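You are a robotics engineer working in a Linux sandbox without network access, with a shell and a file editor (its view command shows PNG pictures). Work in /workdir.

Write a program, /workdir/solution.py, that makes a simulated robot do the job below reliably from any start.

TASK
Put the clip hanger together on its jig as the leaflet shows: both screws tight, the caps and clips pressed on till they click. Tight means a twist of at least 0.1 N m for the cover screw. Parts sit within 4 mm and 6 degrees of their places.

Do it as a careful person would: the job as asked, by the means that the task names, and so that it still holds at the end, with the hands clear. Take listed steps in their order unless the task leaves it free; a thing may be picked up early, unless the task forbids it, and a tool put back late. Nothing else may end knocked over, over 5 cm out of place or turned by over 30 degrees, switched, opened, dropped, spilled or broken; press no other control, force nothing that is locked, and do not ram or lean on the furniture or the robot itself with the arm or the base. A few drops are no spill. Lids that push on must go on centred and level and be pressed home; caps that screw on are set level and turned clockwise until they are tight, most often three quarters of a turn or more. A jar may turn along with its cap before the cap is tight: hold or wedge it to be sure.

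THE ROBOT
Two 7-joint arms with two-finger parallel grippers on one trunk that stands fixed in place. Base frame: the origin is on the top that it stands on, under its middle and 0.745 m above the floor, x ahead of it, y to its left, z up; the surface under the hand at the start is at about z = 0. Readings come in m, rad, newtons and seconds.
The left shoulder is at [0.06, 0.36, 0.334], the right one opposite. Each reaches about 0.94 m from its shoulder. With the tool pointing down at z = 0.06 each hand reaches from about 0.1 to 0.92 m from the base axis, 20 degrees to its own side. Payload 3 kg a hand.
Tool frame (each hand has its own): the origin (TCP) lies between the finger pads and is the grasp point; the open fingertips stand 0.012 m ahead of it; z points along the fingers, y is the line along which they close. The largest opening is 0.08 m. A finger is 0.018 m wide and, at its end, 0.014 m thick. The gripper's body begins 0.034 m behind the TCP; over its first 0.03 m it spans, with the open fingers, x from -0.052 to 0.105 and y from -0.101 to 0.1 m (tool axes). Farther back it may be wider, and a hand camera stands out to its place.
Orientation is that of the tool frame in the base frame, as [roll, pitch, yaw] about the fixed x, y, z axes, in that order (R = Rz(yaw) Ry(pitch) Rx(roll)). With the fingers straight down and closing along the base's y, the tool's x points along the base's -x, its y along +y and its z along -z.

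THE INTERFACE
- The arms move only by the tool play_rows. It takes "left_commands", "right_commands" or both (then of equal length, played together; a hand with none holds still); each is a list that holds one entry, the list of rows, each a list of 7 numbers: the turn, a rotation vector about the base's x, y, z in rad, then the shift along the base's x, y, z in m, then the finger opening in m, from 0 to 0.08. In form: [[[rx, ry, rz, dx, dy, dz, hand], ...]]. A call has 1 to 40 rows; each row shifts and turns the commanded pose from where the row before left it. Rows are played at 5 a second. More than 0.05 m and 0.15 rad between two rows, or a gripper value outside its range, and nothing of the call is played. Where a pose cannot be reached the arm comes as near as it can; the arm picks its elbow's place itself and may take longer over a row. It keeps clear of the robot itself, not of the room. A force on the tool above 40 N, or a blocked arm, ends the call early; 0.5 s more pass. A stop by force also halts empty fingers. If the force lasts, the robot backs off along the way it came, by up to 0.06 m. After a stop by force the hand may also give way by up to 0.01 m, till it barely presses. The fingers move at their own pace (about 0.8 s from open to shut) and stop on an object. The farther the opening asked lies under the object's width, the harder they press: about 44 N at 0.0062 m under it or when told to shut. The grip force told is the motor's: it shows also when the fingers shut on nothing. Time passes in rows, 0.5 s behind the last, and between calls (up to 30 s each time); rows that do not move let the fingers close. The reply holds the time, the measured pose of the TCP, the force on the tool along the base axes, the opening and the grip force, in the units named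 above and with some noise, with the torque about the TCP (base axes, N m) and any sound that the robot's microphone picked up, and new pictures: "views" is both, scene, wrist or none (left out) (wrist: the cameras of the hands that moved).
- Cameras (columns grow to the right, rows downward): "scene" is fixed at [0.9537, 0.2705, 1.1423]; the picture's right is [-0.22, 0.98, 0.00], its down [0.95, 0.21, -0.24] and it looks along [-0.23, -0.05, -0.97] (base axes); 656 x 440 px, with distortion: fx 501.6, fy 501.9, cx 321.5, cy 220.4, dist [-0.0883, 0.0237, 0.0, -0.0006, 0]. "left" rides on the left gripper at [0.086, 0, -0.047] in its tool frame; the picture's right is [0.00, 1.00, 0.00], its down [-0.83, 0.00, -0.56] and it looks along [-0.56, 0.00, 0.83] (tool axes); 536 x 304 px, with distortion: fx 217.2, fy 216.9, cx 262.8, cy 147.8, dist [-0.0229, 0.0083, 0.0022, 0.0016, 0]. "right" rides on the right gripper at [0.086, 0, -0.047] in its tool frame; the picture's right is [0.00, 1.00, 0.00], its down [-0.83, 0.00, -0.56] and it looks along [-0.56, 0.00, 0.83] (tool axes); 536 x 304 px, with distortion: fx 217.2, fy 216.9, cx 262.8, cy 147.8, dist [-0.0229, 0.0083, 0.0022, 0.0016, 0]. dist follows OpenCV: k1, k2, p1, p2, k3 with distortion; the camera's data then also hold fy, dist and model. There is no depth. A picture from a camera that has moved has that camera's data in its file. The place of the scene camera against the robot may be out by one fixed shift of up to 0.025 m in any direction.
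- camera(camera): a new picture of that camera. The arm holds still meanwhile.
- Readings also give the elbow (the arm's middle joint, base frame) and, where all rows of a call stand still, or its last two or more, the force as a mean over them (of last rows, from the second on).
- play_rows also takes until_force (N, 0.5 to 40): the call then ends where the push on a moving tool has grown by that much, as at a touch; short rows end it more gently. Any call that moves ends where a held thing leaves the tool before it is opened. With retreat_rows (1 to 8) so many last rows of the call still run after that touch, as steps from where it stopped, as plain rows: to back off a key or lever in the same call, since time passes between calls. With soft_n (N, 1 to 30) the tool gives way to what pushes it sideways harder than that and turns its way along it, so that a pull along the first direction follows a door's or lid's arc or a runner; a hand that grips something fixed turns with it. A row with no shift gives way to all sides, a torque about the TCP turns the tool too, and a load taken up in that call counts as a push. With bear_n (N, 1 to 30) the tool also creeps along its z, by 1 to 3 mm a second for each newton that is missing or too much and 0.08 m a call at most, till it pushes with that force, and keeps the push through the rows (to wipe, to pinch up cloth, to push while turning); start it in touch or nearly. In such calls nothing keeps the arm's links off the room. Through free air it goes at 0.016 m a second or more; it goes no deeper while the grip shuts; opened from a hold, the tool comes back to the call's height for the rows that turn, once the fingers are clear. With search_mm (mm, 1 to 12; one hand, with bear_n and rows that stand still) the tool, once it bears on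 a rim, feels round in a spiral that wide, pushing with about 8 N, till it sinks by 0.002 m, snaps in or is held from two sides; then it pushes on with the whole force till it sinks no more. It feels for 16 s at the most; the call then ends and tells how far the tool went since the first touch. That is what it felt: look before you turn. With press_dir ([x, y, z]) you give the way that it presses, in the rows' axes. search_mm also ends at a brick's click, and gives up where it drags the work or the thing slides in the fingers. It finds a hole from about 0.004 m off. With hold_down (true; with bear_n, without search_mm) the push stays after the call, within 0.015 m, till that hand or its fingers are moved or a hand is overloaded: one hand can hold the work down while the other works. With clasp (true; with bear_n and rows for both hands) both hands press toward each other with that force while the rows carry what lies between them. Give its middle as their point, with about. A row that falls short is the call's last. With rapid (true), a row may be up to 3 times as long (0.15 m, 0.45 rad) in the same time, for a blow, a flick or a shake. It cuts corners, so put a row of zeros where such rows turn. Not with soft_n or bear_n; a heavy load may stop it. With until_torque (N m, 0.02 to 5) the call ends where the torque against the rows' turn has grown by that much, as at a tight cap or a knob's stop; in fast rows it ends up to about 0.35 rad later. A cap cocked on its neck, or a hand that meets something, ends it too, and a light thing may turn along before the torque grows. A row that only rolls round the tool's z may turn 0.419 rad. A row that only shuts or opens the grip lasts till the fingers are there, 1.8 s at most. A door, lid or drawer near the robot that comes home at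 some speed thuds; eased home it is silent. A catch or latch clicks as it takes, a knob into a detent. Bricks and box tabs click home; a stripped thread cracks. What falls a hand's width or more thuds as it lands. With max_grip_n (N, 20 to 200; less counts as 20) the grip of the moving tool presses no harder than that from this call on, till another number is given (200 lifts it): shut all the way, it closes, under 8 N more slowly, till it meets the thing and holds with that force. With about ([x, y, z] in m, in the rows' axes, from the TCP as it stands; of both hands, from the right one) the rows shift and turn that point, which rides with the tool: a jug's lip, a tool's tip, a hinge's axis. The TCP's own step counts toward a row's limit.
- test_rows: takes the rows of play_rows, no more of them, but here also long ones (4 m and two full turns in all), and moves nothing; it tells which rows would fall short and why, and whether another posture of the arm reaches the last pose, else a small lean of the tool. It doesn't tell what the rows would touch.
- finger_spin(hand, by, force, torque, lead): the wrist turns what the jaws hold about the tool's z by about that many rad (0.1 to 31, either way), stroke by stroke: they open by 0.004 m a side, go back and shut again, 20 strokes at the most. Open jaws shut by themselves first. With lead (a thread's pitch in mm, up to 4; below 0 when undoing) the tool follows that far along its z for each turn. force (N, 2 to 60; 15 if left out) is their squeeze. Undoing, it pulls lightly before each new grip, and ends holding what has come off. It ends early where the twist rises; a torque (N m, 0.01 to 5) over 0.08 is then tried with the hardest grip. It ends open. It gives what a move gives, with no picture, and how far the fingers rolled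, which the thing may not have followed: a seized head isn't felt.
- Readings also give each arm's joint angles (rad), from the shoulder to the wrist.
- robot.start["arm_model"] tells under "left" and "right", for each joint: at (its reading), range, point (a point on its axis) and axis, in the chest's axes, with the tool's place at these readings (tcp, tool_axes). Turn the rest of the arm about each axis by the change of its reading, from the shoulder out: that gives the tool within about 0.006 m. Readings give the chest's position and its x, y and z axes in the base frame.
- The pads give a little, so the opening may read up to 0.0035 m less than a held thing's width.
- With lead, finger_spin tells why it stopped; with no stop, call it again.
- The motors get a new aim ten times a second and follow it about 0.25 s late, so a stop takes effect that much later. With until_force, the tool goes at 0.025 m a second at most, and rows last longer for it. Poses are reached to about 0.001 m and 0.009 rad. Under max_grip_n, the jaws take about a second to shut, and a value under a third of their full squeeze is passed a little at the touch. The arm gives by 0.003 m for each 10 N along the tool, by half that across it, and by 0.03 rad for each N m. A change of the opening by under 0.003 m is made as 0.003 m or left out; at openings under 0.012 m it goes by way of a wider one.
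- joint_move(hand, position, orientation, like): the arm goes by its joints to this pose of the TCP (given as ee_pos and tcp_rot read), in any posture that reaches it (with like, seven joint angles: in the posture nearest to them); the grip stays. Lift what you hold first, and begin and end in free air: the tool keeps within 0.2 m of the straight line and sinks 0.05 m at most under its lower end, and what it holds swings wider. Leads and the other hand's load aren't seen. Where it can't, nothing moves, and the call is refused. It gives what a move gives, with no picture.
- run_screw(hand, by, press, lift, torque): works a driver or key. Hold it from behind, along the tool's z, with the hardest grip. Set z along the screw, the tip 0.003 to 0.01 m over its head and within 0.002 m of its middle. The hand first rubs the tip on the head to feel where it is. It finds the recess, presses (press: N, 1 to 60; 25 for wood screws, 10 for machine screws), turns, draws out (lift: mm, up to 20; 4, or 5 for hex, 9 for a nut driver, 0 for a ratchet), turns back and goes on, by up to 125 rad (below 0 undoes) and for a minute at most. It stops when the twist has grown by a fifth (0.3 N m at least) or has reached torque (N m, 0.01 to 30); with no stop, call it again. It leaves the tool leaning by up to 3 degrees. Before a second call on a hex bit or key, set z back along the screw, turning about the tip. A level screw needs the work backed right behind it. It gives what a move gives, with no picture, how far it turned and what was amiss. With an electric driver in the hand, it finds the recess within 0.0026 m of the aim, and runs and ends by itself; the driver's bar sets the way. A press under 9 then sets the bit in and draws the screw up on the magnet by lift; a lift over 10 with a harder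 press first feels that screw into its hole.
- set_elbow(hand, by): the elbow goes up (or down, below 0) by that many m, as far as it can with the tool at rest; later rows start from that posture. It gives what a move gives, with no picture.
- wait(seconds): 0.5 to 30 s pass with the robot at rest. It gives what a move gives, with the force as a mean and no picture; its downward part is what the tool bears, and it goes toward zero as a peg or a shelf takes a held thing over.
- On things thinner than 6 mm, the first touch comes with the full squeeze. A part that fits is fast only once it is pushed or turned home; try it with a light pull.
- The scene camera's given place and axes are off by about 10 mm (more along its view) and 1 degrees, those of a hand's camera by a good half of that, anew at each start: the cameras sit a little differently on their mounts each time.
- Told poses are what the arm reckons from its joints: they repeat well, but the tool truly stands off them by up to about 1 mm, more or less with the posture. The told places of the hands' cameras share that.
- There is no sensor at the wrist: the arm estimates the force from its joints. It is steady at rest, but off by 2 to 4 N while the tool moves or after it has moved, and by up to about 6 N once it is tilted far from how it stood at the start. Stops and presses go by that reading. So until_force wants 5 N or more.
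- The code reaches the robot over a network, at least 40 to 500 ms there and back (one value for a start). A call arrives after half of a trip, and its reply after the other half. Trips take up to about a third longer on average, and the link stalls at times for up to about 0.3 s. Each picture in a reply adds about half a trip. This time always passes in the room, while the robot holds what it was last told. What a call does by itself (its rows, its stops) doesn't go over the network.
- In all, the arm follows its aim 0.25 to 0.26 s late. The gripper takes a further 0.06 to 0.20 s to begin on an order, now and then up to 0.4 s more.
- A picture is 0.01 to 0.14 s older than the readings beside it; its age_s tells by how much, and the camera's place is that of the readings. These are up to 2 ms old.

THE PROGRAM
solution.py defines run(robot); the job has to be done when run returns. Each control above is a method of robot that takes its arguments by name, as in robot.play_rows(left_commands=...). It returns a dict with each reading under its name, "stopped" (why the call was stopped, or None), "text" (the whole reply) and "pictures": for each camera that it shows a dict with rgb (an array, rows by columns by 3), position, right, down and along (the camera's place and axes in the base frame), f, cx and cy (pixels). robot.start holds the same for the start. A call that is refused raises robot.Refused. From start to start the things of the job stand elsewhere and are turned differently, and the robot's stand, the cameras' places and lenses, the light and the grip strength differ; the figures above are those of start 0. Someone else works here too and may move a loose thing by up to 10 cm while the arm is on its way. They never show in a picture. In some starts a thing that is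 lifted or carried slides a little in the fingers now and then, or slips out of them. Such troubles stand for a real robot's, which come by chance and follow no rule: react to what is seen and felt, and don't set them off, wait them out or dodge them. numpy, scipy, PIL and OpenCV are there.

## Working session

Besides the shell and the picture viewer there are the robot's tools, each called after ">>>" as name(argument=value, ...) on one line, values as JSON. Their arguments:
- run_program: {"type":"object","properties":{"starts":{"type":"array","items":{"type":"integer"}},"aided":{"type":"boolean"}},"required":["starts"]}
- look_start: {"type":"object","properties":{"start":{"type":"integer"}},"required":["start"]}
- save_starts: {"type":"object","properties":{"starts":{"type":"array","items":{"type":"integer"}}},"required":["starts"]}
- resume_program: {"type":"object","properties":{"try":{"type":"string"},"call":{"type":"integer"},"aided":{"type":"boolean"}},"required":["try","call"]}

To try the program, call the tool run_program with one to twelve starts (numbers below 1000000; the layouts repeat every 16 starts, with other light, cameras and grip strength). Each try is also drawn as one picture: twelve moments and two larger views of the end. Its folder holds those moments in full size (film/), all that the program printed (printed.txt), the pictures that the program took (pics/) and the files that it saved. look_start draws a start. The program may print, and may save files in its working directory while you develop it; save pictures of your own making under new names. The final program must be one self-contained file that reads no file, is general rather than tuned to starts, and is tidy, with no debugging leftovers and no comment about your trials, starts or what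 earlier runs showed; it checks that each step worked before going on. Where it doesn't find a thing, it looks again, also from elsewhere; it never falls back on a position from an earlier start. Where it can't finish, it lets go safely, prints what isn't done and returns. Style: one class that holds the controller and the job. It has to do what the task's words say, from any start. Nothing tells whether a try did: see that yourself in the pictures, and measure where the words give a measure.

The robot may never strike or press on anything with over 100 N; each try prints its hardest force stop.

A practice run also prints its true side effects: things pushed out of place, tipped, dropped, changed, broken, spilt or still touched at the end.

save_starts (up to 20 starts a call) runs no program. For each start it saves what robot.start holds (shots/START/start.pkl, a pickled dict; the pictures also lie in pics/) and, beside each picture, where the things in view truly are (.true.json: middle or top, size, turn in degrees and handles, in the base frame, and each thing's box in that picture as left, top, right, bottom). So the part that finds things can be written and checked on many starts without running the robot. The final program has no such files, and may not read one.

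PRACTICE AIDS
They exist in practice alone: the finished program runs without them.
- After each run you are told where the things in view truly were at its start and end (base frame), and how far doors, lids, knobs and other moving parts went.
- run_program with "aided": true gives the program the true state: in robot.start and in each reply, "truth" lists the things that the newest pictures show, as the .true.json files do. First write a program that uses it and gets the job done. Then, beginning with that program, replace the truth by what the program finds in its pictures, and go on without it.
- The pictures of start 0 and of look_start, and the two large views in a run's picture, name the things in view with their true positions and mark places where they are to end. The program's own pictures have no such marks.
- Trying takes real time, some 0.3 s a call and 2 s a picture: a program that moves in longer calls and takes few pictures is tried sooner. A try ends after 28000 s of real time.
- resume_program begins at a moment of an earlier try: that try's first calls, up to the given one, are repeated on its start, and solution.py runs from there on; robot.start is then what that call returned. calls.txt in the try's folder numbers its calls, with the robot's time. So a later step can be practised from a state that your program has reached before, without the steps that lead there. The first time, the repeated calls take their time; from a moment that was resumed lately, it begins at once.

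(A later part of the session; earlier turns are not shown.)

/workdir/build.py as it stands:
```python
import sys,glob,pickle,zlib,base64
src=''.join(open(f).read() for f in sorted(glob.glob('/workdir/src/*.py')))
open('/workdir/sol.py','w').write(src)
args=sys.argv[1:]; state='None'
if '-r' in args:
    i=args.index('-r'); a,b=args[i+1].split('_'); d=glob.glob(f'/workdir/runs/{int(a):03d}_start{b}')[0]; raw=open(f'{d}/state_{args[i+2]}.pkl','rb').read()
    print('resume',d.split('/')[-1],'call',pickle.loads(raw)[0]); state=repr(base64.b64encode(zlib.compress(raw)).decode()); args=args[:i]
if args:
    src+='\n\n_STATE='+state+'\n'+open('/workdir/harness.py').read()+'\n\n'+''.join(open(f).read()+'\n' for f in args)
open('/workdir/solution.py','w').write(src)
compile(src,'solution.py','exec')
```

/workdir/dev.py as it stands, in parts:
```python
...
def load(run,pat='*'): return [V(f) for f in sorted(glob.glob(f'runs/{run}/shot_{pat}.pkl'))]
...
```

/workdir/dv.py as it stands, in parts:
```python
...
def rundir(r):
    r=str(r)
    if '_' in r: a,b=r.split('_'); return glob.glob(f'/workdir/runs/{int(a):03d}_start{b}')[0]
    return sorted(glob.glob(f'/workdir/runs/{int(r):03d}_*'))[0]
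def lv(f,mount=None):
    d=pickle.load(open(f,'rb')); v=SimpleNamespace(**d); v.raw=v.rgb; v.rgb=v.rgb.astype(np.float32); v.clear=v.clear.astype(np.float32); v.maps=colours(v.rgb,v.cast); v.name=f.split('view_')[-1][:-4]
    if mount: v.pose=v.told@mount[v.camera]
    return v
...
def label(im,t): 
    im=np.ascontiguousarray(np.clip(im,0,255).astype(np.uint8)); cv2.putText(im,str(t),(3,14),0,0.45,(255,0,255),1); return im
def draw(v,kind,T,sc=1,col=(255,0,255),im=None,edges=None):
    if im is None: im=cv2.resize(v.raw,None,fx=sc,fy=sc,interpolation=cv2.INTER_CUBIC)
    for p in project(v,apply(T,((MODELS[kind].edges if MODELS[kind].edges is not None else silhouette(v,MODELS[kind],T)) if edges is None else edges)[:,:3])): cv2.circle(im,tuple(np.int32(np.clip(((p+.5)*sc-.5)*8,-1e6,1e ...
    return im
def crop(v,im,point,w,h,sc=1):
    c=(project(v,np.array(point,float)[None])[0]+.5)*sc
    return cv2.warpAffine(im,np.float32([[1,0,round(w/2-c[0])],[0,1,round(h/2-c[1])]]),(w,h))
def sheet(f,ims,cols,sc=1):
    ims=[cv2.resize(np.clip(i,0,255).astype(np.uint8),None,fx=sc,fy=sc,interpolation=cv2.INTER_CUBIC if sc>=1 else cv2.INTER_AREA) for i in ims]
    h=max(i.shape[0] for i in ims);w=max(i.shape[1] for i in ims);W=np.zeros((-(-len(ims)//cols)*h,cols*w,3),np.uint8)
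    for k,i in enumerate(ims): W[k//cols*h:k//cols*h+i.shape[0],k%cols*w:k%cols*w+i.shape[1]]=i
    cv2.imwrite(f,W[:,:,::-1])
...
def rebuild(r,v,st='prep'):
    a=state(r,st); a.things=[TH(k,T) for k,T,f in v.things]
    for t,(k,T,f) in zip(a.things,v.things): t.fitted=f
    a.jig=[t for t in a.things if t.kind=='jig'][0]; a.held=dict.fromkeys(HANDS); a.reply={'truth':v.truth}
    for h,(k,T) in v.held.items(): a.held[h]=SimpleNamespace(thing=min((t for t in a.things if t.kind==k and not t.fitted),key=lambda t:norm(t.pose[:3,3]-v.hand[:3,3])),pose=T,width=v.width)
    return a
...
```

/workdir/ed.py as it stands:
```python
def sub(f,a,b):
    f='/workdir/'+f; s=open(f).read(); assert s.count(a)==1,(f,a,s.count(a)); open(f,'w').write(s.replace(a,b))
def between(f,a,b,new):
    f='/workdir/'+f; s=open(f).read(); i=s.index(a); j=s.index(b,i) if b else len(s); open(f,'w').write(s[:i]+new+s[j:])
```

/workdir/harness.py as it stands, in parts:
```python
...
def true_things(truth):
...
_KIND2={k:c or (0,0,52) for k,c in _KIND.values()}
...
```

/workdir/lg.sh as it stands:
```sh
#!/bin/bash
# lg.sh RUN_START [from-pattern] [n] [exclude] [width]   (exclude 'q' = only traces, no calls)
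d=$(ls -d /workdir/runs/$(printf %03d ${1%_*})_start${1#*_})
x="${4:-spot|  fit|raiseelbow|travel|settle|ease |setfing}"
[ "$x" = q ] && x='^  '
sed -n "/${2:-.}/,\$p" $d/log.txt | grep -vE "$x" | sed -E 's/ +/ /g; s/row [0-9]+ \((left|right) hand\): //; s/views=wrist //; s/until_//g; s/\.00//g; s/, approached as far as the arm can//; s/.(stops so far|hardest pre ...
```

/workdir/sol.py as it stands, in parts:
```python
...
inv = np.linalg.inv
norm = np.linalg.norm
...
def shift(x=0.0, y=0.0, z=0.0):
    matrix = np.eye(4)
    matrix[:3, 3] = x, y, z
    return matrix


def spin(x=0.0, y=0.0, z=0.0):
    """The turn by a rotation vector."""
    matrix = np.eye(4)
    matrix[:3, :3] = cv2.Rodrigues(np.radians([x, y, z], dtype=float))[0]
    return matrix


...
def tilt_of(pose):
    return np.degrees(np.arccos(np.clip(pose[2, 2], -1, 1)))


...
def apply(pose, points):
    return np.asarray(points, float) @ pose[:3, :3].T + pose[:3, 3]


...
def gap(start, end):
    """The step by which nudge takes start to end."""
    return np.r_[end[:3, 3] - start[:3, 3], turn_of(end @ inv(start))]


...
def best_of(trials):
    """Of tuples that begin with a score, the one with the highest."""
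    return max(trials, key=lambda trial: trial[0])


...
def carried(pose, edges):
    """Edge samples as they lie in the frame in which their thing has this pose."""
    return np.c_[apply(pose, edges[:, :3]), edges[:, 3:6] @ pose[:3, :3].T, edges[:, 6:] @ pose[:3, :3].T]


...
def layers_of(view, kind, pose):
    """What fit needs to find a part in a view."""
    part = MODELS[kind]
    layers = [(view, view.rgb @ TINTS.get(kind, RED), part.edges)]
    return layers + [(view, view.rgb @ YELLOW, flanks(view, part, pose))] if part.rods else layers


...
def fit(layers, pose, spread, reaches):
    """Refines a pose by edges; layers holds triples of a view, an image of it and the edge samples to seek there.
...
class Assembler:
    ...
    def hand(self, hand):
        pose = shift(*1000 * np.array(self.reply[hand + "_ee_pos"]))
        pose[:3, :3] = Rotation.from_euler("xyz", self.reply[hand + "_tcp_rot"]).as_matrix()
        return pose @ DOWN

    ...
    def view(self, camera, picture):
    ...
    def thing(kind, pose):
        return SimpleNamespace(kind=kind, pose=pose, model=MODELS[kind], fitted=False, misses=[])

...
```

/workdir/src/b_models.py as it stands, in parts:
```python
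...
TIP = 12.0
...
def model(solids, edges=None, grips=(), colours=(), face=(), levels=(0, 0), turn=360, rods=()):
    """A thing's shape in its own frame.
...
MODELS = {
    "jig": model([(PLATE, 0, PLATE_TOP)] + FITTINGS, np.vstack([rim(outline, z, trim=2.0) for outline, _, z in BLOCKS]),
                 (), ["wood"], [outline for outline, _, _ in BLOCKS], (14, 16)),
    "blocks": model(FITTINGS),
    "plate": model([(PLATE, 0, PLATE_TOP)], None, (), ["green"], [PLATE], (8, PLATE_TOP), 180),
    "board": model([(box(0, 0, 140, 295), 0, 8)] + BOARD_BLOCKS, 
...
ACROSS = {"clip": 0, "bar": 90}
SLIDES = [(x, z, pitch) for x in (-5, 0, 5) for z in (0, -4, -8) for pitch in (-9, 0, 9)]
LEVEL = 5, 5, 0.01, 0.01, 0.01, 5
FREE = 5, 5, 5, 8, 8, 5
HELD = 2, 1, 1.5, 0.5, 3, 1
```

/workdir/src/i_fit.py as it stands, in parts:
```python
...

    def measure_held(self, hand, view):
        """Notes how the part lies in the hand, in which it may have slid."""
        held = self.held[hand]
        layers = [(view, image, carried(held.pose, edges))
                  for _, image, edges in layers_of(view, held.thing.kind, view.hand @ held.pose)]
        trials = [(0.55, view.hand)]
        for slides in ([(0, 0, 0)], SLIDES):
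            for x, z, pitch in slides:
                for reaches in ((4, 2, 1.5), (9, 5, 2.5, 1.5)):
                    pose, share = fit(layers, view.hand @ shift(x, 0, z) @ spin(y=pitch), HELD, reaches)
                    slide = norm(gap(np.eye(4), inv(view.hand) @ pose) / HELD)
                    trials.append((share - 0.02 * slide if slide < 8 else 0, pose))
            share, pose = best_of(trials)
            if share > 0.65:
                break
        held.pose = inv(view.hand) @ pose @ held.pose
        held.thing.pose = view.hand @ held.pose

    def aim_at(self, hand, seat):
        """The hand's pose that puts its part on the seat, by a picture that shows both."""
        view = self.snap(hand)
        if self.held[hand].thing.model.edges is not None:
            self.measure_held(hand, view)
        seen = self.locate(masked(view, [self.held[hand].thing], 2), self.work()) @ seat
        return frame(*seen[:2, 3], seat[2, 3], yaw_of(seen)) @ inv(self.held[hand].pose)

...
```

```bash
cd /workdir && ./lg.sh 34_216 "STEP tight" 40 "spot|  fit|raiseelbow|travel|settle" 200; ./lg.sh 34_219 "STEP tight" 30 "spot|  fit|raiseelbow|travel|settle" 200 | tail -22
```

```text
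STEP tight
 #546 1632s lower l f=6 (664.7 146.4 51.0 y-19.1 t0.4) w0.0 F [1. 1. 4.] q0.1/524 TOUCH 
 #547 1633s ease l (664.5 146.3 52.6 y-19.1 t0.4) w0.0 F [1. 1. 2.] q0.1/525 
lower left (664.9 146.3 47.0 y-19.5 t0.0) 3 6 -> 4 
touch left [664.9 146.3 35. ] 0 -> 4 
 #548 1634s straddle l (664.4 146.4 56.1 y-19.1 t0.4) w0.0 F [-0. -0. 1.] q0.1/528 
 #549 1635s setfingers l (665.1 146.4 55.6 y-19.4 t0.1) w20.0 F [-1. -1. 0.] q0.1/527 
 #550 1637s straddle l (665.0 146.5 49.8 y-19.5 t0.1) w20.0 F [-1. 1. 1.] q0.1/524 
 #551 1639s tighten l (664.9 147.0 49.5 y30.9 t0.4) w20.0 F [-0. -2. 2.] q-0.1/524 
 #552 1640s setfingers l (665.0 146.8 49.8 y30.7 t0.4) w9.0 F [-0. -2. 2.] q-0.1/524 
 #553 1644s tighten l t=0.13 (664.5 146.3 49.5 y-20.3 t0.2) w9.0 F [ 1. -1. 1.] q0.1/523 the torque grew by the amount asked 
 #554 1646s tighten l t=0.35 (664.8 146.3 51.0 y-79.2 t0.2) w0.0 F [ 0. -1. 4.] q0.3/520 the held thing left the tool 
 #555 1648s setfingers l (664.7 146.4 50.9 y-79.1 t0.2) w20.0 F [-0. -1. 2.] q0.3/520 
 #556 1651s tighten l (665.4 146.5 50.1 y31.0 t0.2) w20.0 F [-0. 1. 3.] q-0.1/524 
 #557 1653s setfingers l (665.1 146.5 49.4 y30.8 t0.2) w9.0 F [-1. 1. 3.] q-0.1/523 
 #558 1654s tighten l t=0.13 (665.2 146.5 49.3 y20.0 t0.2) w9.0 F [ 1. -1. 2.] q-0.1/524 the torque grew by the amount asked 
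 #559 1657s tighten l t=0.35 (665.1 146.7 50.9 y-62.2 t0.6) w0.0 F [-1. -0. 3.] q0.2/522 the held thing left the tool 
 #560 1659s setfingers l (665.1 146.7 50.9 y-62.0 t0.5) w20.0 F [-1. 0. 1.] q0.2/522 
 #561 1662s tighten l (665.1 146.6 50.1 y31.1 t0.4) w20.0 F [ 1. -2. 1.] q-0.1/524 
 #562 1664s setfingers l (665.3 146.4 51.1 y30.8 t0.4) w0.0 F [ 1. -1. 3.] q-0.1/524 
 #563 1665s setfingers l (665.4 146.7 49.8 y30.9 t0.4) w20.0 F [-0. -1. 2.] q-0.1/524 
 #564 1666s liftoff l (665.2 146.7 61.8 y30.8 t0.4) w20.0 F [-1. -0. 0.] q-0.1/530 
END prep 97/266 yoke 133/382 hook 181/494 rightarm 203/544 leftarm 242/647 cover 292/766 screw1 464/1320 screw2 542/1622
 #555 1452s tighten l (665.1 145.2 49.4 y30.6 t0.4) w19.9 F [ 0. -1. 0.] q-0.1/523 
 #556 1453s setfingers l (665.1 145.1 49.5 y30.4 t0.4) w9.5 F [ 0. -1. 1.] q-0.1/523 
 #557 1454s tighten l t=0.13 (665.1 145.1 49.5 y26.8 t0.3) w9.5 F [ 1. -2. 0.] q-0.1/523 the torque grew by the amount asked 
 #558 1458s tighten l t=0.35 (664.8 145.2 49.8 y-79.5 t0.3) w9.5 F [ 0. -0. 2.] q0.3/519 
 #559 1459s setfingers l (664.8 145.2 49.7 y-79.5 t0.3) w19.6 F [ 1. -1. 1.] q0.3/519 
 #560 1462s tighten l (665.0 144.6 49.4 y30.7 t0.2) w19.6 F [-0. -3. 1.] q-0.1/522 
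 #561 1464s setfingers l (665.0 145.3 49.4 y30.6 t0.1) w9.1 F [-2. -0. 1.] q-0.1/522 
 #562 1464s tighten l t=0.13 (664.7 145.1 49.4 y28.1 t0.1) w9.1 F [ 1. -1. 2.] q-0.1/523 the torque grew by the amount asked 
 #563 1469s tighten l t=0.35 (665.0 145.0 50.3 y-79.5 t0.1) w9.5 F [-0. -2. 0.] q0.3/519 
 #564 1470s setfingers l (665.2 145.0 51.4 y-79.4 t0.1) w19.6 F [ 1. -2. -0.] q0.3/520 
 #565 1474s tighten l (664.7 145.5 50.5 y30.6 t0.2) w19.6 F [-1. -3. 2.] q-0.1/524 
 #566 1475s setfingers l (664.9 145.2 50.9 y30.6 t0.2) w9.1 F [-0. -4. 1.] q-0.1/524 
 #567 1478s tighten l t=0.13 (664.8 144.8 51.9 y-12.3 t0.1) w0.0 F [ 0. -1. 2.] q0.1/525 the held thing left the tool 
 #568 1480s tighten l t=0.35 (665.5 145.1 52.1 y-79.9 t0.1) w0.0 F [ 3. -0. 5.] q0.3/519 
 #569 1482s setfingers l (665.1 145.0 52.0 y-80.1 t0.1) w19.9 F [ 2. -2. 0.] q0.3/520 
 #570 1483s setfingers l (665.2 145.0 52.1 y-80.1 t0.1) w19.9 F [ 2. -2. 0.] q0.3/520 
 #571 1484s liftoff l (665.5 144.9 62.1 y-79.6 t0.1) w19.9 F [ 1. -1. -1.] q0.3/525 
tighten left screw(664.8 145.5 24.0 y0.0 t0.0) -> None 
 #575 1494s lower l f=6 (664.6 193.0 52.1 y-15.4 t0.4) w0.0 F [-1. -1. 1.] q0.1/533 TOUCH 
 #576 1495s ease l (664.7 193.0 52.1 y-15.4 t0.4) w0.0 F [-1. -1. 1.] q0.1/533 
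lower left (664.9 193.5 47.0 y-15.4 t0.0) 3 6 -> 5.10 
touch left [664.9 193.5 35. ] 0 -> 5.10 
```

```bash
cd /workdir && ./lg.sh 34_222 "STEP clip1" 75 "spot|  fit|raiseelbow|travel|settle|ease" 190 | tail -62
```

```text
take clip [(752.7 256.4 32.0 y90.3 t0.0)] -> [left (752.7 256.4 32.0 y90.3 t0.0)] 
 #676 1592s aimat l (762.7 254.9 83.2 y90.2 t0.1) w63.0 F [-1. 1. -0.] q-0.3/487 
aim_at left (752.7 256.4 32.0 y90.3 t0.0) -> (763.0 258.9 57.8 y87.9 t10.3) 
 #677 1594s insert l (763.7 258.1 73.4 y88.3 t10.3) w63.0 F [-1. -1. 0.] q-0.4/473 
 #678 1595s aimat l (763.8 258.1 73.6 y88.3 t10.2) w63.0 F [-1. -0. 0.] q-0.4/473 
aim_at left (752.7 256.4 32.0 y90.3 t0.0) -> (763.2 258.5 57.5 y87.9 t10.5) 
 #681 1602s lower l f=7 (762.6 258.6 53.9 y88.1 t10.6) w63.0 F [-0. 2. 1.] q-0.4/463 
lower left (763.2 258.5 57.5 y87.9 t10.5) 4 -> -3.55 
insert left (752.7 256.4 32.0 y90.3 t0.0) 10 -> True 
 #682 1604s press l (762.6 258.6 53.0 y88.1 t10.6) w63.0 F [-0. 2. 1.] q-0.4/463 
 #683 1604s press l (762.7 258.7 51.5 y88.1 t10.6) w63.0 F [0. 1. 0.] q-0.4/461 
 #684 1606s press l (762.7 258.5 51.0 y87.8 t10.5) w63.0 F [-0. 1. 2.] q-0.4/461 
 #685 1606s press l (762.8 258.6 50.9 y87.6 t10.5) w63.0 F [-2. 1. 5.] q-0.4/461 
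 #686 1608s press l (762.8 258.6 51.0 y87.7 t10.4) w63.0 F [0. 2. 6.] q-0.4/461 
 #687 1608s press l (762.8 258.6 50.9 y87.6 t10.4) w63.0 F [-0. 2. 8.] q-0.4/461 
 #688 1610s press l (762.9 258.5 50.9 y87.6 t10.4) w63.0 F [-2. 2. 10.] q-0.4/461 
 #689 1611s press l (763.0 258.5 50.8 y87.6 t10.4) w63.0 F [-2. 2. 12.] q-0.4/461 
 #690 1612s press l (763.0 258.4 50.8 y87.6 t10.4) w63.0 F [-0. 2. 13.] q-0.4/462 
 #691 1613s press l (762.9 258.4 50.6 y87.7 t10.3) w63.0 F [ 2. 2. 14.] q-0.4/462 
 #692 1614s press l (762.9 258.4 50.1 y87.7 t10.3) w63.0 F [ 2. 1. 16.] q-0.4/462 
 #693 1615s press l (762.9 258.3 50.1 y87.7 t10.4) w63.0 F [ 1. 2. 18.] q-0.4/462 
 #694 1616s press l (762.9 258.3 49.7 y87.8 t10.4) w63.0 F [ 4. 2. 19.] q-0.4/461 
 #695 1617s press l (762.8 258.1 49.3 y87.9 t10.4) w63.0 F [ 3. 2. 20.] q-0.4/461 
 #696 1618s press l (762.8 258.1 48.8 y87.9 t10.3) w62.6 F [ 2. 2. 22.] q-0.4/461 
 #697 1619s press l (762.8 258.0 48.3 y87.8 t10.3) w62.6 F [ 4. 2. 24.] q-0.4/460 
 #698 1620s press l (762.8 258.0 48.3 y87.8 t10.3) w62.6 F [ 4. 1. 25.] q-0.4/460 
 #699 1621s press l (762.8 258.0 48.2 y87.8 t10.3) w62.6 F [ 2. 2. 27.] q-0.4/461 
 #700 1622s press l (762.8 258.0 48.2 y87.8 t10.3) w62.6 F [ 4. 2. 28.] q-0.4/461 
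 #701 1623s press l (762.7 257.9 48.1 y87.9 t10.3) w62.6 F [ 7. 2. 29.] q-0.4/461 
 #702 1624s press l (762.7 257.9 48.1 y87.9 t10.2) w62.6 F [ 5. 3. 32.] q-0.4/461 
 #703 1625s press l (762.7 257.9 48.0 y87.9 t10.2) w62.6 F [ 5. 2. 33.] q-0.4/461 
 #704 1626s press l (762.6 257.9 48.0 y87.9 t10.1) w62.6 F [ 7. 2. 35.] q-0.4/461 
 #705 1627s press l (763.0 258.3 46.2 y87.9 t10.2) w63.0 F [ 7. 3. 32.] q-0.4/462 
 #706 1629s press l (762.9 258.2 46.0 y88.1 t10.3) w62.6 F [-1. 0. 2.] q-0.4/458 
 #707 1630s setfingers l (762.9 258.3 45.9 y88.1 t10.3) w68.6 F [-1. 1. 2.] q-0.4/458 
 #708 1631s letgo l (762.9 258.2 75.8 y88.1 t10.3) w68.6 F [0. 2. 2.] q-0.4/476 
 #712 1638s review l (738.2 213.7 130.6 y-0.2 t19.8) w79.8 F [-1. 2. 1.] q0.2/459 
check left clip(750.8 259.3 32.0 y87.6 t0.0) (752.7 256.4 32.0 y90.3 t0.0) -> False clip[ 2.9 1.9 0. 0. -0. -2.7]
snap_on left clip(750.8 259.3 32.0 y87.6 t0.0) (752.7 256.4 32.0 y90.3 t0.0) -> False 
 #714 1644s inspect l (637.3 666.1 60.0 y54.6 t0.1) w79.8 F [0. 1. 3.] q-0.1/521 
seek [v113] clip [625. 650.1 7. ] 60 clip(616.8 655.8 0.0 y55.0 t0.0) -> (616.8 654.6 0.0 y55.0 t0.0) 
measure clip(616.8 655.8 0.0 y55.0 t0.0) (616.8 654.6 0.0 y55.0 t0.0) [v113] -> [0.97 (616.7 655.5 -0.0 y55.0 t0.0)] err [-0.1 0.7 -0. ] yaw -0.0 tilt 0
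measure clip(616.8 655.8 0.0 y55.0 t0.0) (616.8 655.8 0.0 y55.0 t0.0) [v113] -> [0.97 (616.7 655.5 -0.0 y55.0 t0.0)] err [-0.1 0.7 -0. ] yaw -0.0 tilt 0
inspect left clip(616.7 655.5 -0.0 y55.0 t0.0) -> [v113] 
 #716 1647s pick l (626.8 650.5 62.9 y54.6 t0.1) w75.6 F [0. 3. 2.] q-0.1/533 
measure clip(616.7 655.5 -0.0 y55.0 t0.0) (616.7 655.5 -0.0 y55.0 t0.0) [v114] -> [1 (616.7 655.4 0.0 y54.9 t0.0)] err [-0.1 0.7 0. ] yaw -0.1 tilt 0
measure clip(616.7 655.5 -0.0 y55.0 t0.0) (616.7 655.4 0.0 y54.9 t0.0) [v113 v114] -> [0.99 (616.7 655.4 -0.0 y54.9 t0.0)] err [-0.1 0.7 -0. ] yaw -0.1 tilt 0
 #717 1648s pick l (624.1 649.8 47.3 y55.2 t0.0) w75.6 F [0. 1. 2.] q-0.1/525 
 #718 1650s pick l f=8 (624.4 649.7 16.1 y55.1 t0.1) w75.6 F [-2. 2. 0.] q-0.1/508 
 #719 1652s setfingers l (624.4 649.6 16.1 y55.1 t0.1) w63.0 F [-2. 2. 0.] q-0.1/508 
pick left clip(616.7 655.4 -0.0 y54.9 t0.0) {pose=(0.0 -10.0 17.0 y0.0 t0.0) opening=75.50 cost=0.57} [v113] -> True 
take clip [(751.7 256.9 32.0 y90.4 t0.0)] -> [left (751.7 256.9 32.0 y90.4 t0.0)] 
 #721 1657s aimat l (762.1 256.7 82.3 y90.2 t0.1) w63.0 F [-1. 3. 1.] q-0.2/491 
aim_at left (751.7 256.9 32.0 y90.4 t0.0) -> (761.7 260.3 58.1 y90.6 t10.3) 
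 #722 1659s insert l (762.5 261.2 73.7 y90.8 t10.3) w63.0 F [-2. 2. 0.] q-0.3/476 
 #723 1660s aimat l (762.6 260.9 73.8 y90.8 t10.2) w63.0 F [-2. 2. -0.] q-0.3/476 
aim_at left (751.7 256.9 32.0 y90.4 t0.0) -> (762.3 260.4 57.9 y91.0 t10.7) 
 #726 1667s lower l f=7 (762.6 260.3 65.5 y91.0 t10.7) w63.0 F [-1. 2. 3.] q-0.3/472 TOUCH 
lower left (762.3 260.4 57.9 y91.0 t10.7) 4 -> 7.55 
 #728 1679s feel l bear_n=10 search_=3 press_d=[0 0 -1] (761.7 259.0 63.6 y89.5 t10.2) w62.6 F [-1. 3. 2.] q-0.3/475 SANK {'the left tool went since the first touch': [-013, -01, -014], 'hea
feel left (762.3 260.4 57.9 y91.0 t10.7) -> 5.65 
 #729 1696s feel l bear_n=10 search_=3 press_d=[0 0 -1] (762.3 258.8 62.6 y88.7 t10.0) w62.6 F [-0. 5. 10.] q-0.3/474 {'the left tool went since the first touch': [006, -002, -007]}
```

```bash
cd /workdir && grep -n "fit measureheld" -B0 runs/034_start222/log.txt | sed -n '1,400p' | awk -F: '{print $1}' >/dev/null; awk '/#676 /,/#677 /' runs/034_start222/log.txt | cut -c1-120 | head -12; cat > t23.py <<'E'
from dv import *
ims=[]
for r in ('34_218','34_219','34_220','34_221','34_222','34_224'):
    n=0
    for f in sorted(glob.glob(rundir(r)+'/view_*aimat.pkl')):
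        v=lv(f)
        h=v.held.get(v.camera)
        if h and h[0]=='clip' and n<2:
            n+=1
            T=v.hand@h[1]
            ims.append(label(crop(v,draw(v,'clip',T,2),apply(T,(0,-10,7)),400,260,2),r+' '+v.name+' %d'%v.call))
sheet('v/a.png',ims,4)
E
python3 t23.py
```

```text
   #676 1592s aimat l  views=wrist (762.7 254.9 83.2 y90.2 t0.1) w63.0 F [-1.  1. -0.] q-0.3/487  
  fit measureheld [50] 0.50 [ 0.14  0.    0.22 -0.05 -0.54  1.62]
  fit measureheld [50] 0.50 [ 0.14  0.    0.21 -0.05 -0.53  1.63]
  fit measureheld [50] 0.06 [ 0.21 -0.    0.3   0.01 -1.   -0.02]
  fit measureheld [50] 0.35 [ 2.7   0.    0.1  -0.02  2.55  3.39]
  fit measureheld [50] 0.18 [ 0.57  0.    0.5  -0.03  0.24  0.1 ]
  fit measureheld [50] 0.49 [ 0.33  0.    3.13 -0.06  0.98  1.7 ]
  fit measureheld [50] 0.27 [ 0.35 -0.    0.8   1.29  0.28 -0.09]
  fit measureheld [50] 0.46 [ 0.25  0.    1.57 -1.01  0.22  0.11]
  fit measureheld [50] 0.24 [-0.71 -0.   -0.28 -0.03 -0.15  0.15]
  fit measureheld [50] 0.27 [-1.55 -0.01 -0.26 -0.02 -0.16  2.89]
  fit measureheld [50] 0.16 [-0.27 -0.   -0.2  -0.04 -0.15  1.93]
```

View /workdir/v/a.png

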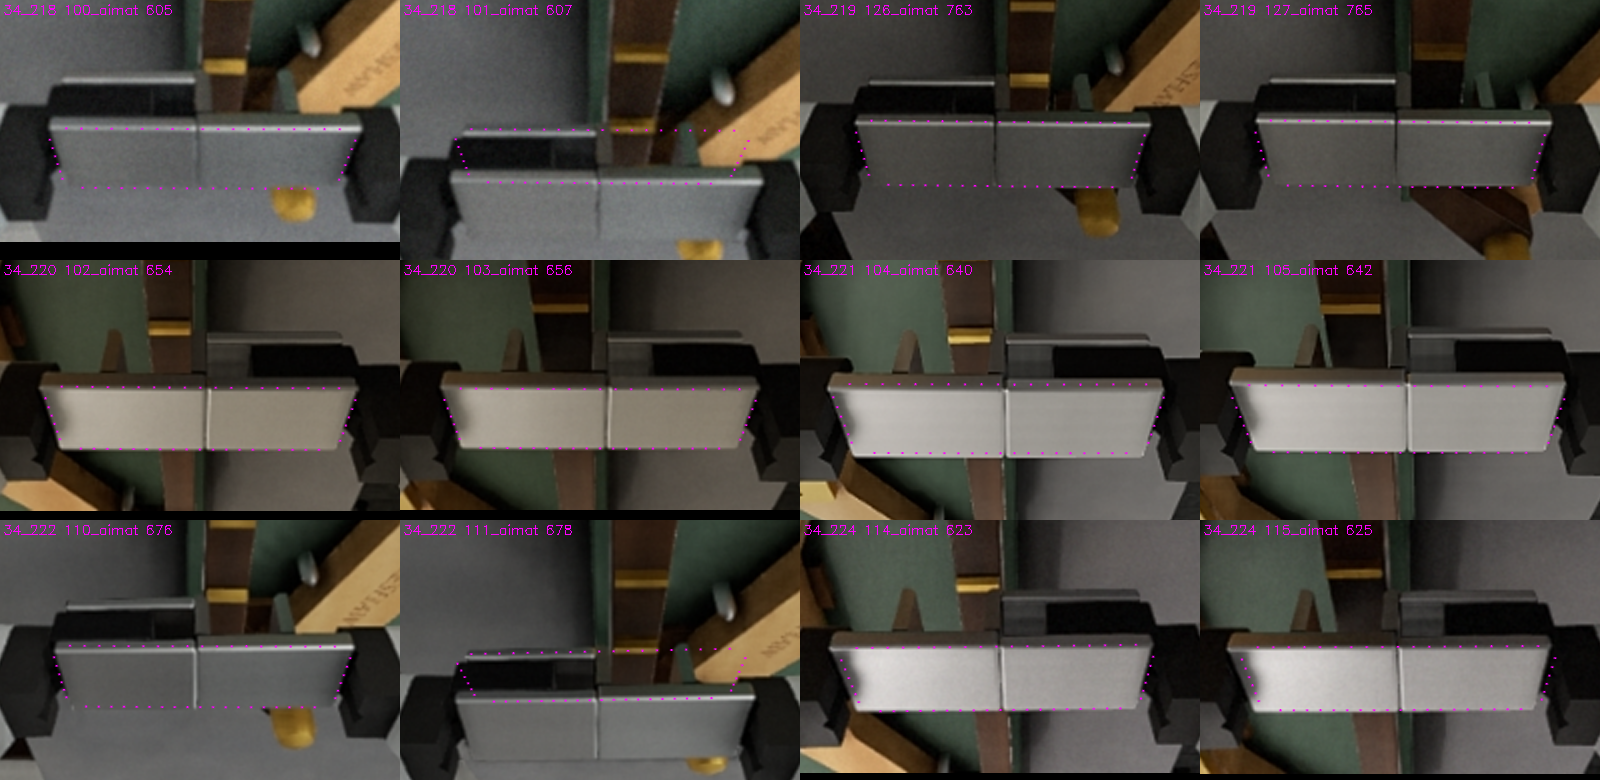

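```bash
cd /workdir && cat > t24.py <<'E'
from dv import *
# real slides: truth of held thing against the noted held pose at the first aim_at after a pick
rows=[]
for d in sorted(glob.glob('/workdir/runs/03[34]_*')):
    r='%d_%s'%(int(d.split('/')[-1][:3]),d.split('start')[1]); last=None; o=[]
    for f in sorted(glob.glob(d+'/view_*.pkl')):
        if not f.endswith('aimat.pkl'): last=None; continue
        first=last is None; last=f
        v=pickle.load(open(f,'rb')); h=v['held'].get(v['camera'])
        if not h or not first: continue
        k=h[0]; T=v['hand']@h[1]; c=apply(T,_KIND2[k]); tt=[x for x in true_things(v['truth']) if x[0]==k]
        if not tt: continue
        _,_,p,t=min(tt,key=lambda x:norm(x[2]-c)); e=(p-c)@v['hand'][:3,:3]
        rows.append((r,f,k,e,t['tilt']))
        if norm(e)>2.6 or t['tilt']>2: o.append('%s %s%s t%d'%(f[-13:-10],k,e.round().astype(int),t['tilt']))
    print(r,'; '.join(o))
pickle.dump(rows,open('held.pkl','wb')); print(len(rows))
E
python3 t24.py
```

```text
Traceback (most recent call last):
  File "/workdir/t24.py", line 11, in <module>
    k=h[0]; T=v['hand']@h[1]; c=apply(T,_KIND2[k]); tt=[x for x in true_things(v['truth']) if x[0]==k]
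                                        ^^^^^^
NameError: name '_KIND2' is not defined
```

```bash
cd /workdir && grep -n "_KIND2" dv.py harness.py | head -3; sed -n 3p dv.py | cut -c1-200; python3 - <<'E'
exec(open('/workdir/dv.py').read().split("if __name__")[0])
print([k for k in globals() if k.startswith('_K')])
E
sed -i 's/^from dv import \*/from dv import *\nfrom dv import _KIND2/' t24.py; python3 t24.py
```

```text
harness.py:41:    c=apply(pose,_KIND2[kind]); o=[x for x in true_things(a.reply.get('truth')) if x[0]==kind]
harness.py:45:_KIND2={k:c or (0,0,52) for k,c in _KIND.values()}
exec('import pickle as _pk\ndef P'+open('/workdir/harness.py').read().split('def P',1)[1].split('_s=spot')[0])
['_KIND', '_KIND2']
33_208 
33_209 053 right arm[ 0 -3 -1] t1; 058 left arm[-2  3  0] t1; 073 left arm[-1  2 -2] t1; 078 left arm[-2  1 -2] t1
33_210 
33_211 051 right arm[-2 -2 -1] t1; 092 screw[0 1 0] t3
33_212 051 right arm[-2 -3  0] t0; 070 screw[1 0 0] t5
33_213 051 right arm[-2 -3  0] t0; 070 screw[ 0 -1  0] t3; 078 screw[0 0 0] t3; 086 screw[1 0 0] t4; 157 clip[-2  0 -1] t14
33_214 049 right arm[-1 -3  0] t0; 054 left arm[0 4 1] t0; 061 cover[ 0  0 -3] t1; 078 screw[ 0 -2 -1] t5
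33_215 051 right arm[-1 -3  0] t0; 056 left arm[-1  4 -1] t0
34_216 051 right arm[-1 -2 -1] t0; 094 screw[1 0 0] t6
34_217 
34_218 053 right arm[-2 -3  1] t0; 060 left arm[-1  3 -1] t1
34_219 053 right arm[-3 -2 -5] t4; 064 left arm[-2  2  0] t0; 107 bar[  0   1 -10] t0
34_220 
34_221 053 right arm[-1 -3 -3] t3; 058 left arm[0 3 0] t0
34_222 049 right arm[ 0 -3  0] t0; 054 left arm[ 0  3 -1] t0; 078 screw[ 1 -1  1] t5; 090 screw[-1  0  0] t3
34_223 057 right arm[-1 -3  0] t0
34_224 051 right arm[-1 -2  1] t0; 056 left arm[-2  3  0] t0; 061 cover[ 0  0 -4] t0; 097 bar[ 0  0 -7] t0
34_225 046 hook[-2  0 -7] t4; 051 right arm[-1 -3 -4] t4; 056 left arm[-1  2 -1] t0
156
```

```bash
cd /workdir && cat > e1.py <<'E'
from ed import *
between('src/i_fit.py','        trials = [(0.55, view.hand)]','        held.pose = inv(view.hand) @ pose @ held.pose','''        trials = [(0.55, view.hand)]
        for slides in ([(0, 0)], SLIDES):
            for z, pitch in slides:
                for reaches in ((4, 2, 1.5), (7, 4, 2, 1.5)):
                    pose, share = fit(layers, view.hand @ shift(z=z) @ spin(y=pitch), HELD, reaches)
                    slide = norm(gap(np.eye(4), inv(view.hand) @ pose) / (1, 1, 4, 1, 2, 1))
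                    trials.append((share - 0.03 * slide if slide < 6 else 0, pose))
            share, pose = best_of(trials)
            if share > 0.65:
                break
''')
sub('src/b_models.py','SLIDES = [(x, z, pitch) for x in (-5, 0, 5) for z in (0, -4, -8) for pitch in (-9, 0, 9)]','SLIDES = [(z, pitch) for z in (-2, -5, -8, -11) for pitch in (-4, 0, 4)]')
E
cat ed.py; python3 e1.py; python3 build.py x_dev.py; cat > t25.py <<'E'
from dv import *
from dv import _KIND2
import collections
E=collections.defaultdict(list)
for r,f,k,e,tilt in pickle.load(open('held.pkl','rb')):
    if MODELS[k].edges is None: continue
    v=lv(f); a=rebuild(r,v); h=a.held[v.camera]; p0=h.pose.copy(); a.measure_held(v.camera,v)
    d=(apply(h.pose,_KIND2[k])-apply(p0,_KIND2[k])); g=gap(p0,h.pose)[3:]
    off=(-1.3,-2.7,0) if k=='right arm' else (-1.3,2.9,0) if k=='left arm' else (0,0,0)
    err=d-(e-off); T=tilt_of(v.hand@h.pose)
    E[k].append(np.r_[err,T-tilt,g[2]])
    if norm(err)>2.2 or abs(T-tilt)>2 or norm(e-off)>3 or abs(g[2])>1.2: print(r,f[-13:-10],k,'true',(e-off).round(1),tilt,'est',d.round(1),g.round(1))
for k,x in E.items(): print(k,len(x),np.mean(x,0).round(1),np.std(x,0).round(1))
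E
python3 t25.py
```

```text
def sub(f,a,b):
    f='/workdir/'+f; s=open(f).read(); assert s.count(a)==1,(f,a,s.count(a)); open(f,'w').write(s.replace(a,b))
def between(f,a,b,new):
    f='/workdir/'+f; s=open(f).read(); i=s.index(a); j=s.index(b,i) if b else len(s); open(f,'w').write(s[:i]+new+s[j:])
33_209 053 right arm true [ 1.5 -0.5 -0.9] 1 est [-1.3 -3.5 -0. ] [-0.  -0.8  3. ]
33_209 058 left arm true [-0.7  0.4 -0.4] 1 est [-0.8  3.  -0.3] [-0.  -0.4 -2.8]
33_209 063 left arm true [-0.8 -1.8  0.3] 0 est [-1.3  0.6  1.3] [-0.  -0.1 -1. ]
33_209 068 left arm true [-0.2 -2.5  0.1] 0 est [-1.4  0.9  0.6] [-0.  -0.1 -1.1]
33_209 073 left arm true [-0.1 -1.1 -2.1] 1 est [-0.4  1.5 -1.3] [-0.  -1.6 -1.6]
33_209 078 left arm true [-0.4 -1.8 -2.5] 1 est [-1.7  1.3 -2. ] [ 0.  -1.8 -1.3]
33_211 051 right arm true [-1.2  0.5 -0.9] 1 est [-1.7 -2.  -0.6] [-0.  -0.5  1.8]
33_211 056 left arm true [ 1.2 -0.6  0.6] 0 est [-0.2  2.6  1.9] [-0.   0.8 -2. ]
33_211 117 bar true [-0.5 -0.1 -0.4] 1 est [ 0.1 -0.2 -2.8] [ 0.   0.9 -0.2]
33_212 051 right arm true [-0.7 -0.5  0.5] 0 est [-1.  -2.5  0.5] [-0.  -0.1  2.6]
33_212 058 left arm true [ 1.2 -1.2  0.5] 1 est [-0.9  1.3  0.7] [ 0.   0.1 -1.4]
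33_213 051 right arm true [-0.3 -0.1  0.4] 0 est [-0.6 -2.5  0.2] [-0.1 -0.2  2.7]
33_213 058 left arm true [ 1.3 -0.5  0.2] 0 est [-0.9  2.   0.6] [ 0.1  0.1 -2.3]
33_213 103 cap true [0.8 0.2 0.3] 0 est [ 0.5 -0.4  0.2] [-0.  -2.1 -0. ]
33_213 108 cap true [-0.5 -0.2  0.3] 0 est [ 0.1 -0.1 -0.1] [-0.  -2.2 -0. ]
33_213 113 clip true [-0.4 -0.2  0.1] 0 est [ -1.4   0.  -12.1] [ 0.1  5.9 -0.2]
33_213 118 clip true [-0.4  0.1 -1. ] 2 est [ -1.3   0.  -13. ] [ 0.3  6.4 -0.3]
33_213 126 clip true [-1.2  0.3  0.4] 0 est [ -1.4  -0.  -12.2] [-0.   5.1 -0. ]
33_213 148 clip true [ 0.8 -0.2  0.1] 0 est [ -1.7   0.  -11.6] [ 0.1  6.  -0.3]
33_213 157 clip true [-2.   0.  -0.6] 14 est [-0.  0.  0.] [-0.  0. -0.]
33_214 044 hook true [-2.2  0.6 -0.7] 1 est [ 0.1 -0.5 -0.3] [ 0.  -0.5 -0.5]
33_214 049 right arm true [-0.  -0.4  0.3] 0 est [-0.  -2.1  0.5] [-0.1 -0.   1.9]
33_214 054 left arm true [1.5 1.1 0.6] 0 est [-1.1  3.1  0.6] [ 0.1  0.4 -3.2]
33_215 051 right arm true [ 0.1 -0.3  0.4] 0 est [-0.2 -1.7  0.3] [-0.   0.1  2.2]
33_215 056 left arm true [ 0.4  0.6 -0.7] 0 est [-1.2  2.7  0.7] [-0.   0.2 -2.9]
34_216 051 right arm true [ 0.2  0.4 -0.6] 0 est [ 0.2 -2.6 -0.1] [-0.1 -0.1  2.4]
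34_216 058 left arm true [ 0.2 -1.1 -0.6] 0 est [-1.5  2.   0.5] [ 0.1 -0.1 -1.8]
34_218 053 right arm true [-0.3 -0.6  0.5] 0 est [-1.  -2.2  0.8] [-0.1 -0.   2.4]
34_218 060 left arm true [ 0.5  0.3 -1.1] 1 est [-1.   2.5  0.1] [ 0.1  0.1 -2.8]
34_218 090 cap true [0.3 0.  0.4] 0 est [ 0.7 -0.  -0. ] [-0. -5. -0.]
34_218 095 cap true [-0.5  0.   0.2] 0 est [0.6 0.2 0.2] [-0.  -2.3  0. ]
34_218 100 clip true [-0.  -0.  -0.5] 0 est [ -1.4   0.1 -12.2] [ 0.1  5.2 -0.3]
34_219 053 right arm true [-1.3  0.7 -4.7] 4 est [-1.1 -2.5 -4.9] [-0.  -4.7  2.3]
34_219 064 left arm true [-0.7 -0.6  0.2] 0 est [-2.9  2.6 -0.1] [-0.  -0.4 -2.5]
34_219 107 bar true [-0.3  0.5 -9.6] 0 est [ 1.   0.3 -8.8] [ 0.  -2.   0.2]
34_219 121 cap true [-0.4  0.3  0. ] 0 est [ 0.1  0.  -0.5] [ 0.  -3.5  0. ]
34_220 051 right arm true [-0.1  1.4 -0.7] 0 est [-1.9 -1.  -0.6] [-0.  -0.5  1.3]
34_220 056 left arm true [ 1.4 -0.4 -0.2] 0 est [-0.1  2.8  0.6] [ 0.   0.1 -2.5]
34_220 085 bar true [-0.6  0.2  0.4] 0 est [ 1.9 -0.1  3.2] [-0.  -1.7 -0.1]
34_220 090 cap true [-1.  -0.1 -0.2] 0 est [ 0.3  1.6 -0.9] [-0.  -3.6 -0. ]
34_220 095 cap true [ 1.4 -0.5 -0.2] 0 est [-1.7 -0.7 -2.3] [ 0.   8.9 -0. ]
34_221 053 right arm true [ 0.1  0.  -3.3] 3 est [-1.2 -1.4 -3.9] [-0.  -3.8  1.8]
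34_221 058 left arm true [0.9 0.5 0.4] 0 est [-1.1  2.5  1.4] [ 0.1 -0.1 -2.4]
34_221 092 cap true [-0.5 -0.5 -0. ] 0 est [ 0.8 -0.3  0.2] [ 0.  -3.9  0. ]
34_221 099 cap true [-0.4  0.6 -0.1] 0 est [-0.3  0.2 -0.4] [-0.  -3.9 -0. ]
34_222 049 right arm true [ 1.2 -0.1 -0.3] 0 est [-0.6 -2.  -0.2] [-0.1  0.   2.3]
34_222 054 left arm true [ 1.2 -0.3 -1. ] 0 est [-0.6  2.   0.2] [-0.  -0.1 -2.2]
34_222 100 cap true [-0.6 -0.1  0.3] 1 est [0.5 0.6 0.1] [-0.  -4.3 -0. ]
34_222 105 cap true [-0.3  0.3  0. ] 0 est [ 0.2  0.4 -0.1] [ 0.  -3.1 -0. ]
34_222 110 clip true [ 0.5 -0.3 -0.6] 1 est [ -2.3  -0.  -11.5] [-0.1  8.8  2. ]
34_222 115 clip true [-1.   0.1 -0.2] 0 est [ -1.7  -0.  -12.9] [-0.   8.5  0.1]
34_222 123 clip true [-0.3  0.1 -0.7] 0 est [ -1.7  -0.  -12.4] [-0.1  8.6  0.1]
34_222 170 clip true [-0.7  0.7 -0.7] 0 est [ -1.9   0.  -12.6] [ 0.2  9.4 -0.2]
34_223 057 right arm true [ 0.2  0.2 -0.1] 0 est [-0.6 -2.6  0.8] [-0.  -0.   1.8]
34_223 064 left arm true [ 0.4 -0.9  0.8] 0 est [-1.1  3.1  1.3] [-0.1  0.4 -2.1]
34_224 051 right arm true [0.6 0.3 1. ] 0 est [-0.8 -2.6  0.7] [0.  0.2 2.3]
34_224 056 left arm true [-0.6  0.1 -0. ] 0 est [-1.5  3.9  0.9] [ 0.   0.1 -3.2]
34_224 061 cover true [-0.  -0.1 -4.3] 0 est [-0.3 -0.3 -3.9] [ 0.  -0.2 -0.2]
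34_224 097 bar true [-0.3 -0.3 -6.7] 0 est [ 0.3  0.5 -7.3] [-0.   0.3 -0.1]
34_224 102 cap true [ 0.6 -0.5 -0.1] 0 est [-0.3  0.2 -0.3] [-0.  -2.1  0. ]
34_224 107 cap true [-0.2 -0.1 -0. ] 0 est [ 0.1  0.2 -0.2] [-0.  -3.3 -0. ]
34_225 046 hook true [-1.5 -0.5 -7. ] 4 est [ 0.4  0.5 -5.8] [-0.1 -3.9 -0. ]
34_225 051 right arm true [ 0.2 -0.4 -4. ] 4 est [-1.3 -2.1 -4. ] [-0.4 -3.8  2.3]
34_225 056 left arm true [ 0.6 -0.5 -1.4] 0 est [ 0.1  2.4 -0. ] [-0.  -0.1 -1.8]
yoke 17 [ 0.2  0.3  0.4  0.2 -0.1] [0.8 0.5 0.3 0.1 0.2]
hook 15 [ 1.2 -0.1  0.6 -0.2 -0.1] [0.5 0.6 0.3 0.5 0.2]
right arm 15 [-0.9 -2.3  0.1  0.2  2.2] [0.8 0.6 0.4 0.3 0.4]
left arm 19 [-1.4  2.8  0.7  0.2 -2.2] [0.7 0.6 0.5 0.3 0.7]
cover 14 [ 0.2  0.3  0.5  0.2 -0.1] [0.7 0.5 0.4 0.2 0.1]
bar 14 [ 0.5 -0.  -0.5  0.4 -0. ] [0.8 0.4 1.2 0.7 0.1]
cap 14 [ 0.2  0.1 -0.4  3.4 -0. ] [1.1 0.7 0.5 2.  0. ]
clip 20 [-0.4 -0.  -5.2  2.7 -0.1] [1.2 0.3 6.1 4.9 0.5]
```

```bash
cd /workdir && cat > e1.py <<'E'
from ed import *
between('src/i_fit.py','    def measure_held','    def aim_at','''    def measure_held(self, hand, view):
        """Notes how the part lies in the hand, in which it may have slid down and, if it is long, have tipped."""
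        held = self.held[hand]
        layers = [(view, image, carried(held.pose, edges))
                  for _, image, edges in layers_of(view, held.thing.kind, view.hand @ held.pose)]
        tipping = 4 if held.thing.model.size > 100 else 0.3
        trials = [(0.55, held.pose)]
        for slides in ([(0, 0)], [(z, pitch) for z in (-2, -5, -8) for pitch in (-tipping, 0, tipping)]):
            for z, pitch in slides:
                for reaches in ((4, 2, 1.5), (7, 4, 2, 1.5)):
                    pose, share = fit(layers, view.hand @ shift(z=z) @ spin(y=pitch), (2, 1, 1.5, 0.5, tipping, 1), reaches)
                    slide = norm(gap(np.eye(4), inv(view.hand) @ pose) / (1, 1, 4, 1, tipping / 2, 1))
                    pose = inv(view.hand) @ pose @ held.pose
                    if slide < 6 and apply(pose, held.thing.model.skin)[:, 2].max() > -TIP:
                        trials.append((share - 0.03 * slide, pose))
            if best_of(trials)[0] > 0.65:
                break
        _, held.pose = best_of(trials)
        held.thing.pose = view.hand @ held.pose

''')
sub('src/b_models.py','SLIDES = [(z, pitch) for z in (-2, -5, -8, -11) for pitch in (-4, 0, 4)]\n','')
sub('src/b_models.py','HELD = 2, 1, 1.5, 0.5, 3, 1\n','')
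E
python3 e1.py; python3 build.py x_dev.py; sed -i "s/    off=.*/    off=(0,0,0)/; s/ or norm(e-off)>3 or abs(g\[2\])>1.2/ or abs(e[2])>2.5/" t25.py; python3 t25.py
```

```text
33_213 108 cap true [-0.5 -0.2  0.3] 0 est [-3.6 -0.1  1.8] [-0. -0. -0.]
33_213 157 clip true [-2.   0.  -0.6] 14 est [0. 0. 0.] [0. 0. 0.]
33_214 044 hook true [-2.2  0.6 -0.7] 1 est [ 0.1 -0.5 -0.3] [ 0.1 -0.5 -0.5]
33_214 061 cover true [-0.5 -0.5 -2.9] 1 est [ 0.5  0.1 -2.3] [ 0.  -1.  -0.3]
34_218 106 clip true [-0.5  0.5 -0.9] 1 est [-5.9  0.   2.4] [ 0.  -0.  -0.1]
34_219 053 right arm true [-2.6 -2.  -4.7] 4 est [-1.1 -2.5 -4.9] [-0.1 -4.7  2.3]
34_219 107 bar true [-0.3  0.5 -9.6] 0 est [ 1.   0.3 -8.8] [ 0.  -2.   0.2]
34_220 085 bar true [-0.6  0.2  0.4] 0 est [ 1.9 -0.1  3.2] [-0.  -1.7 -0.1]
34_220 090 cap true [-1.  -0.1 -0.2] 0 est [ 0.5  1.3 -7.9] [-0.  0. -0.]
34_220 095 cap true [ 1.4 -0.5 -0.2] 0 est [-0.1 -0.4 -3.5] [0. 0. 0.]
34_220 102 clip true [ 0.5 -0.4  0.6] 0 est [ 3.5 -0.  -1.6] [-0.1  0.   0.1]
34_220 109 clip true [-1.6 -0.4 -0.3] 0 est [-2.7 -0.   1.8] [-0.  -0.  -0.1]
34_221 053 right arm true [-1.2 -2.7 -3.3] 3 est [-1.1 -1.4 -3.9] [-0.  -3.7  1.8]
34_221 092 cap true [-0.5 -0.5 -0. ] 0 est [-5.5 -0.1  3.7] [ 0. -0.  0.]
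34_221 099 cap true [-0.4  0.6 -0.1] 0 est [-0.1  0.5 -5.6] [ 0.  0. -0.]
34_221 109 clip true [-0.4  0.1 -0.2] 0 est [-2.6  0.   1.6] [ 0.1 -0.  -0.4]
34_222 100 cap true [-0.6 -0.1  0.3] 1 est [ 0.1  1.  -6.7] [-0. -0. -0.]
34_222 105 cap true [-0.3  0.3  0. ] 0 est [-0.1  1.7 -5.4] [-0.   0.3 -0. ]
34_224 061 cover true [-0.  -0.1 -4.3] 0 est [-0.3 -0.3 -3.9] [ 0.  -0.2 -0.2]
34_224 097 bar true [-0.3 -0.3 -6.7] 0 est [ 0.3  0.5 -7.4] [-0.   0.3 -0.1]
34_225 046 hook true [-1.5 -0.5 -7. ] 4 est [ 0.4  0.5 -5.8] [-0.1 -3.9 -0. ]
34_225 051 right arm true [-1.1 -3.1 -4. ] 4 est [-1.4 -2.1 -3.9] [-0.5 -3.7  2.3]
yoke 17 [ 0.2  0.3  0.4  0.2 -0.1] [0.8 0.5 0.3 0.1 0.2]
hook 15 [ 1.2 -0.1  0.6 -0.2 -0.1] [0.5 0.6 0.3 0.5 0.2]
right arm 15 [0.4 0.4 0.1 0.2 2.2] [0.8 0.6 0.4 0.3 0.4]
left arm 19 [-0.1 -0.1  0.7  0.2 -2.2] [0.7 0.6 0.5 0.3 0.7]
cover 14 [ 0.2  0.3  0.5  0.2 -0.1] [0.7 0.5 0.4 0.2 0.1]
bar 14 [ 0.5  0.  -0.7  0.5  0. ] [0.8 0.4 1.2 0.8 0.2]
cap 14 [-0.6  0.2 -1.7  0.2 -0. ] [1.6 0.8 3.3 0.3 0. ]
clip 20 [ 0.1 -0.   0.5 -0.7 -0.1] [1.8 0.3 1.1 3.  0.2]
```

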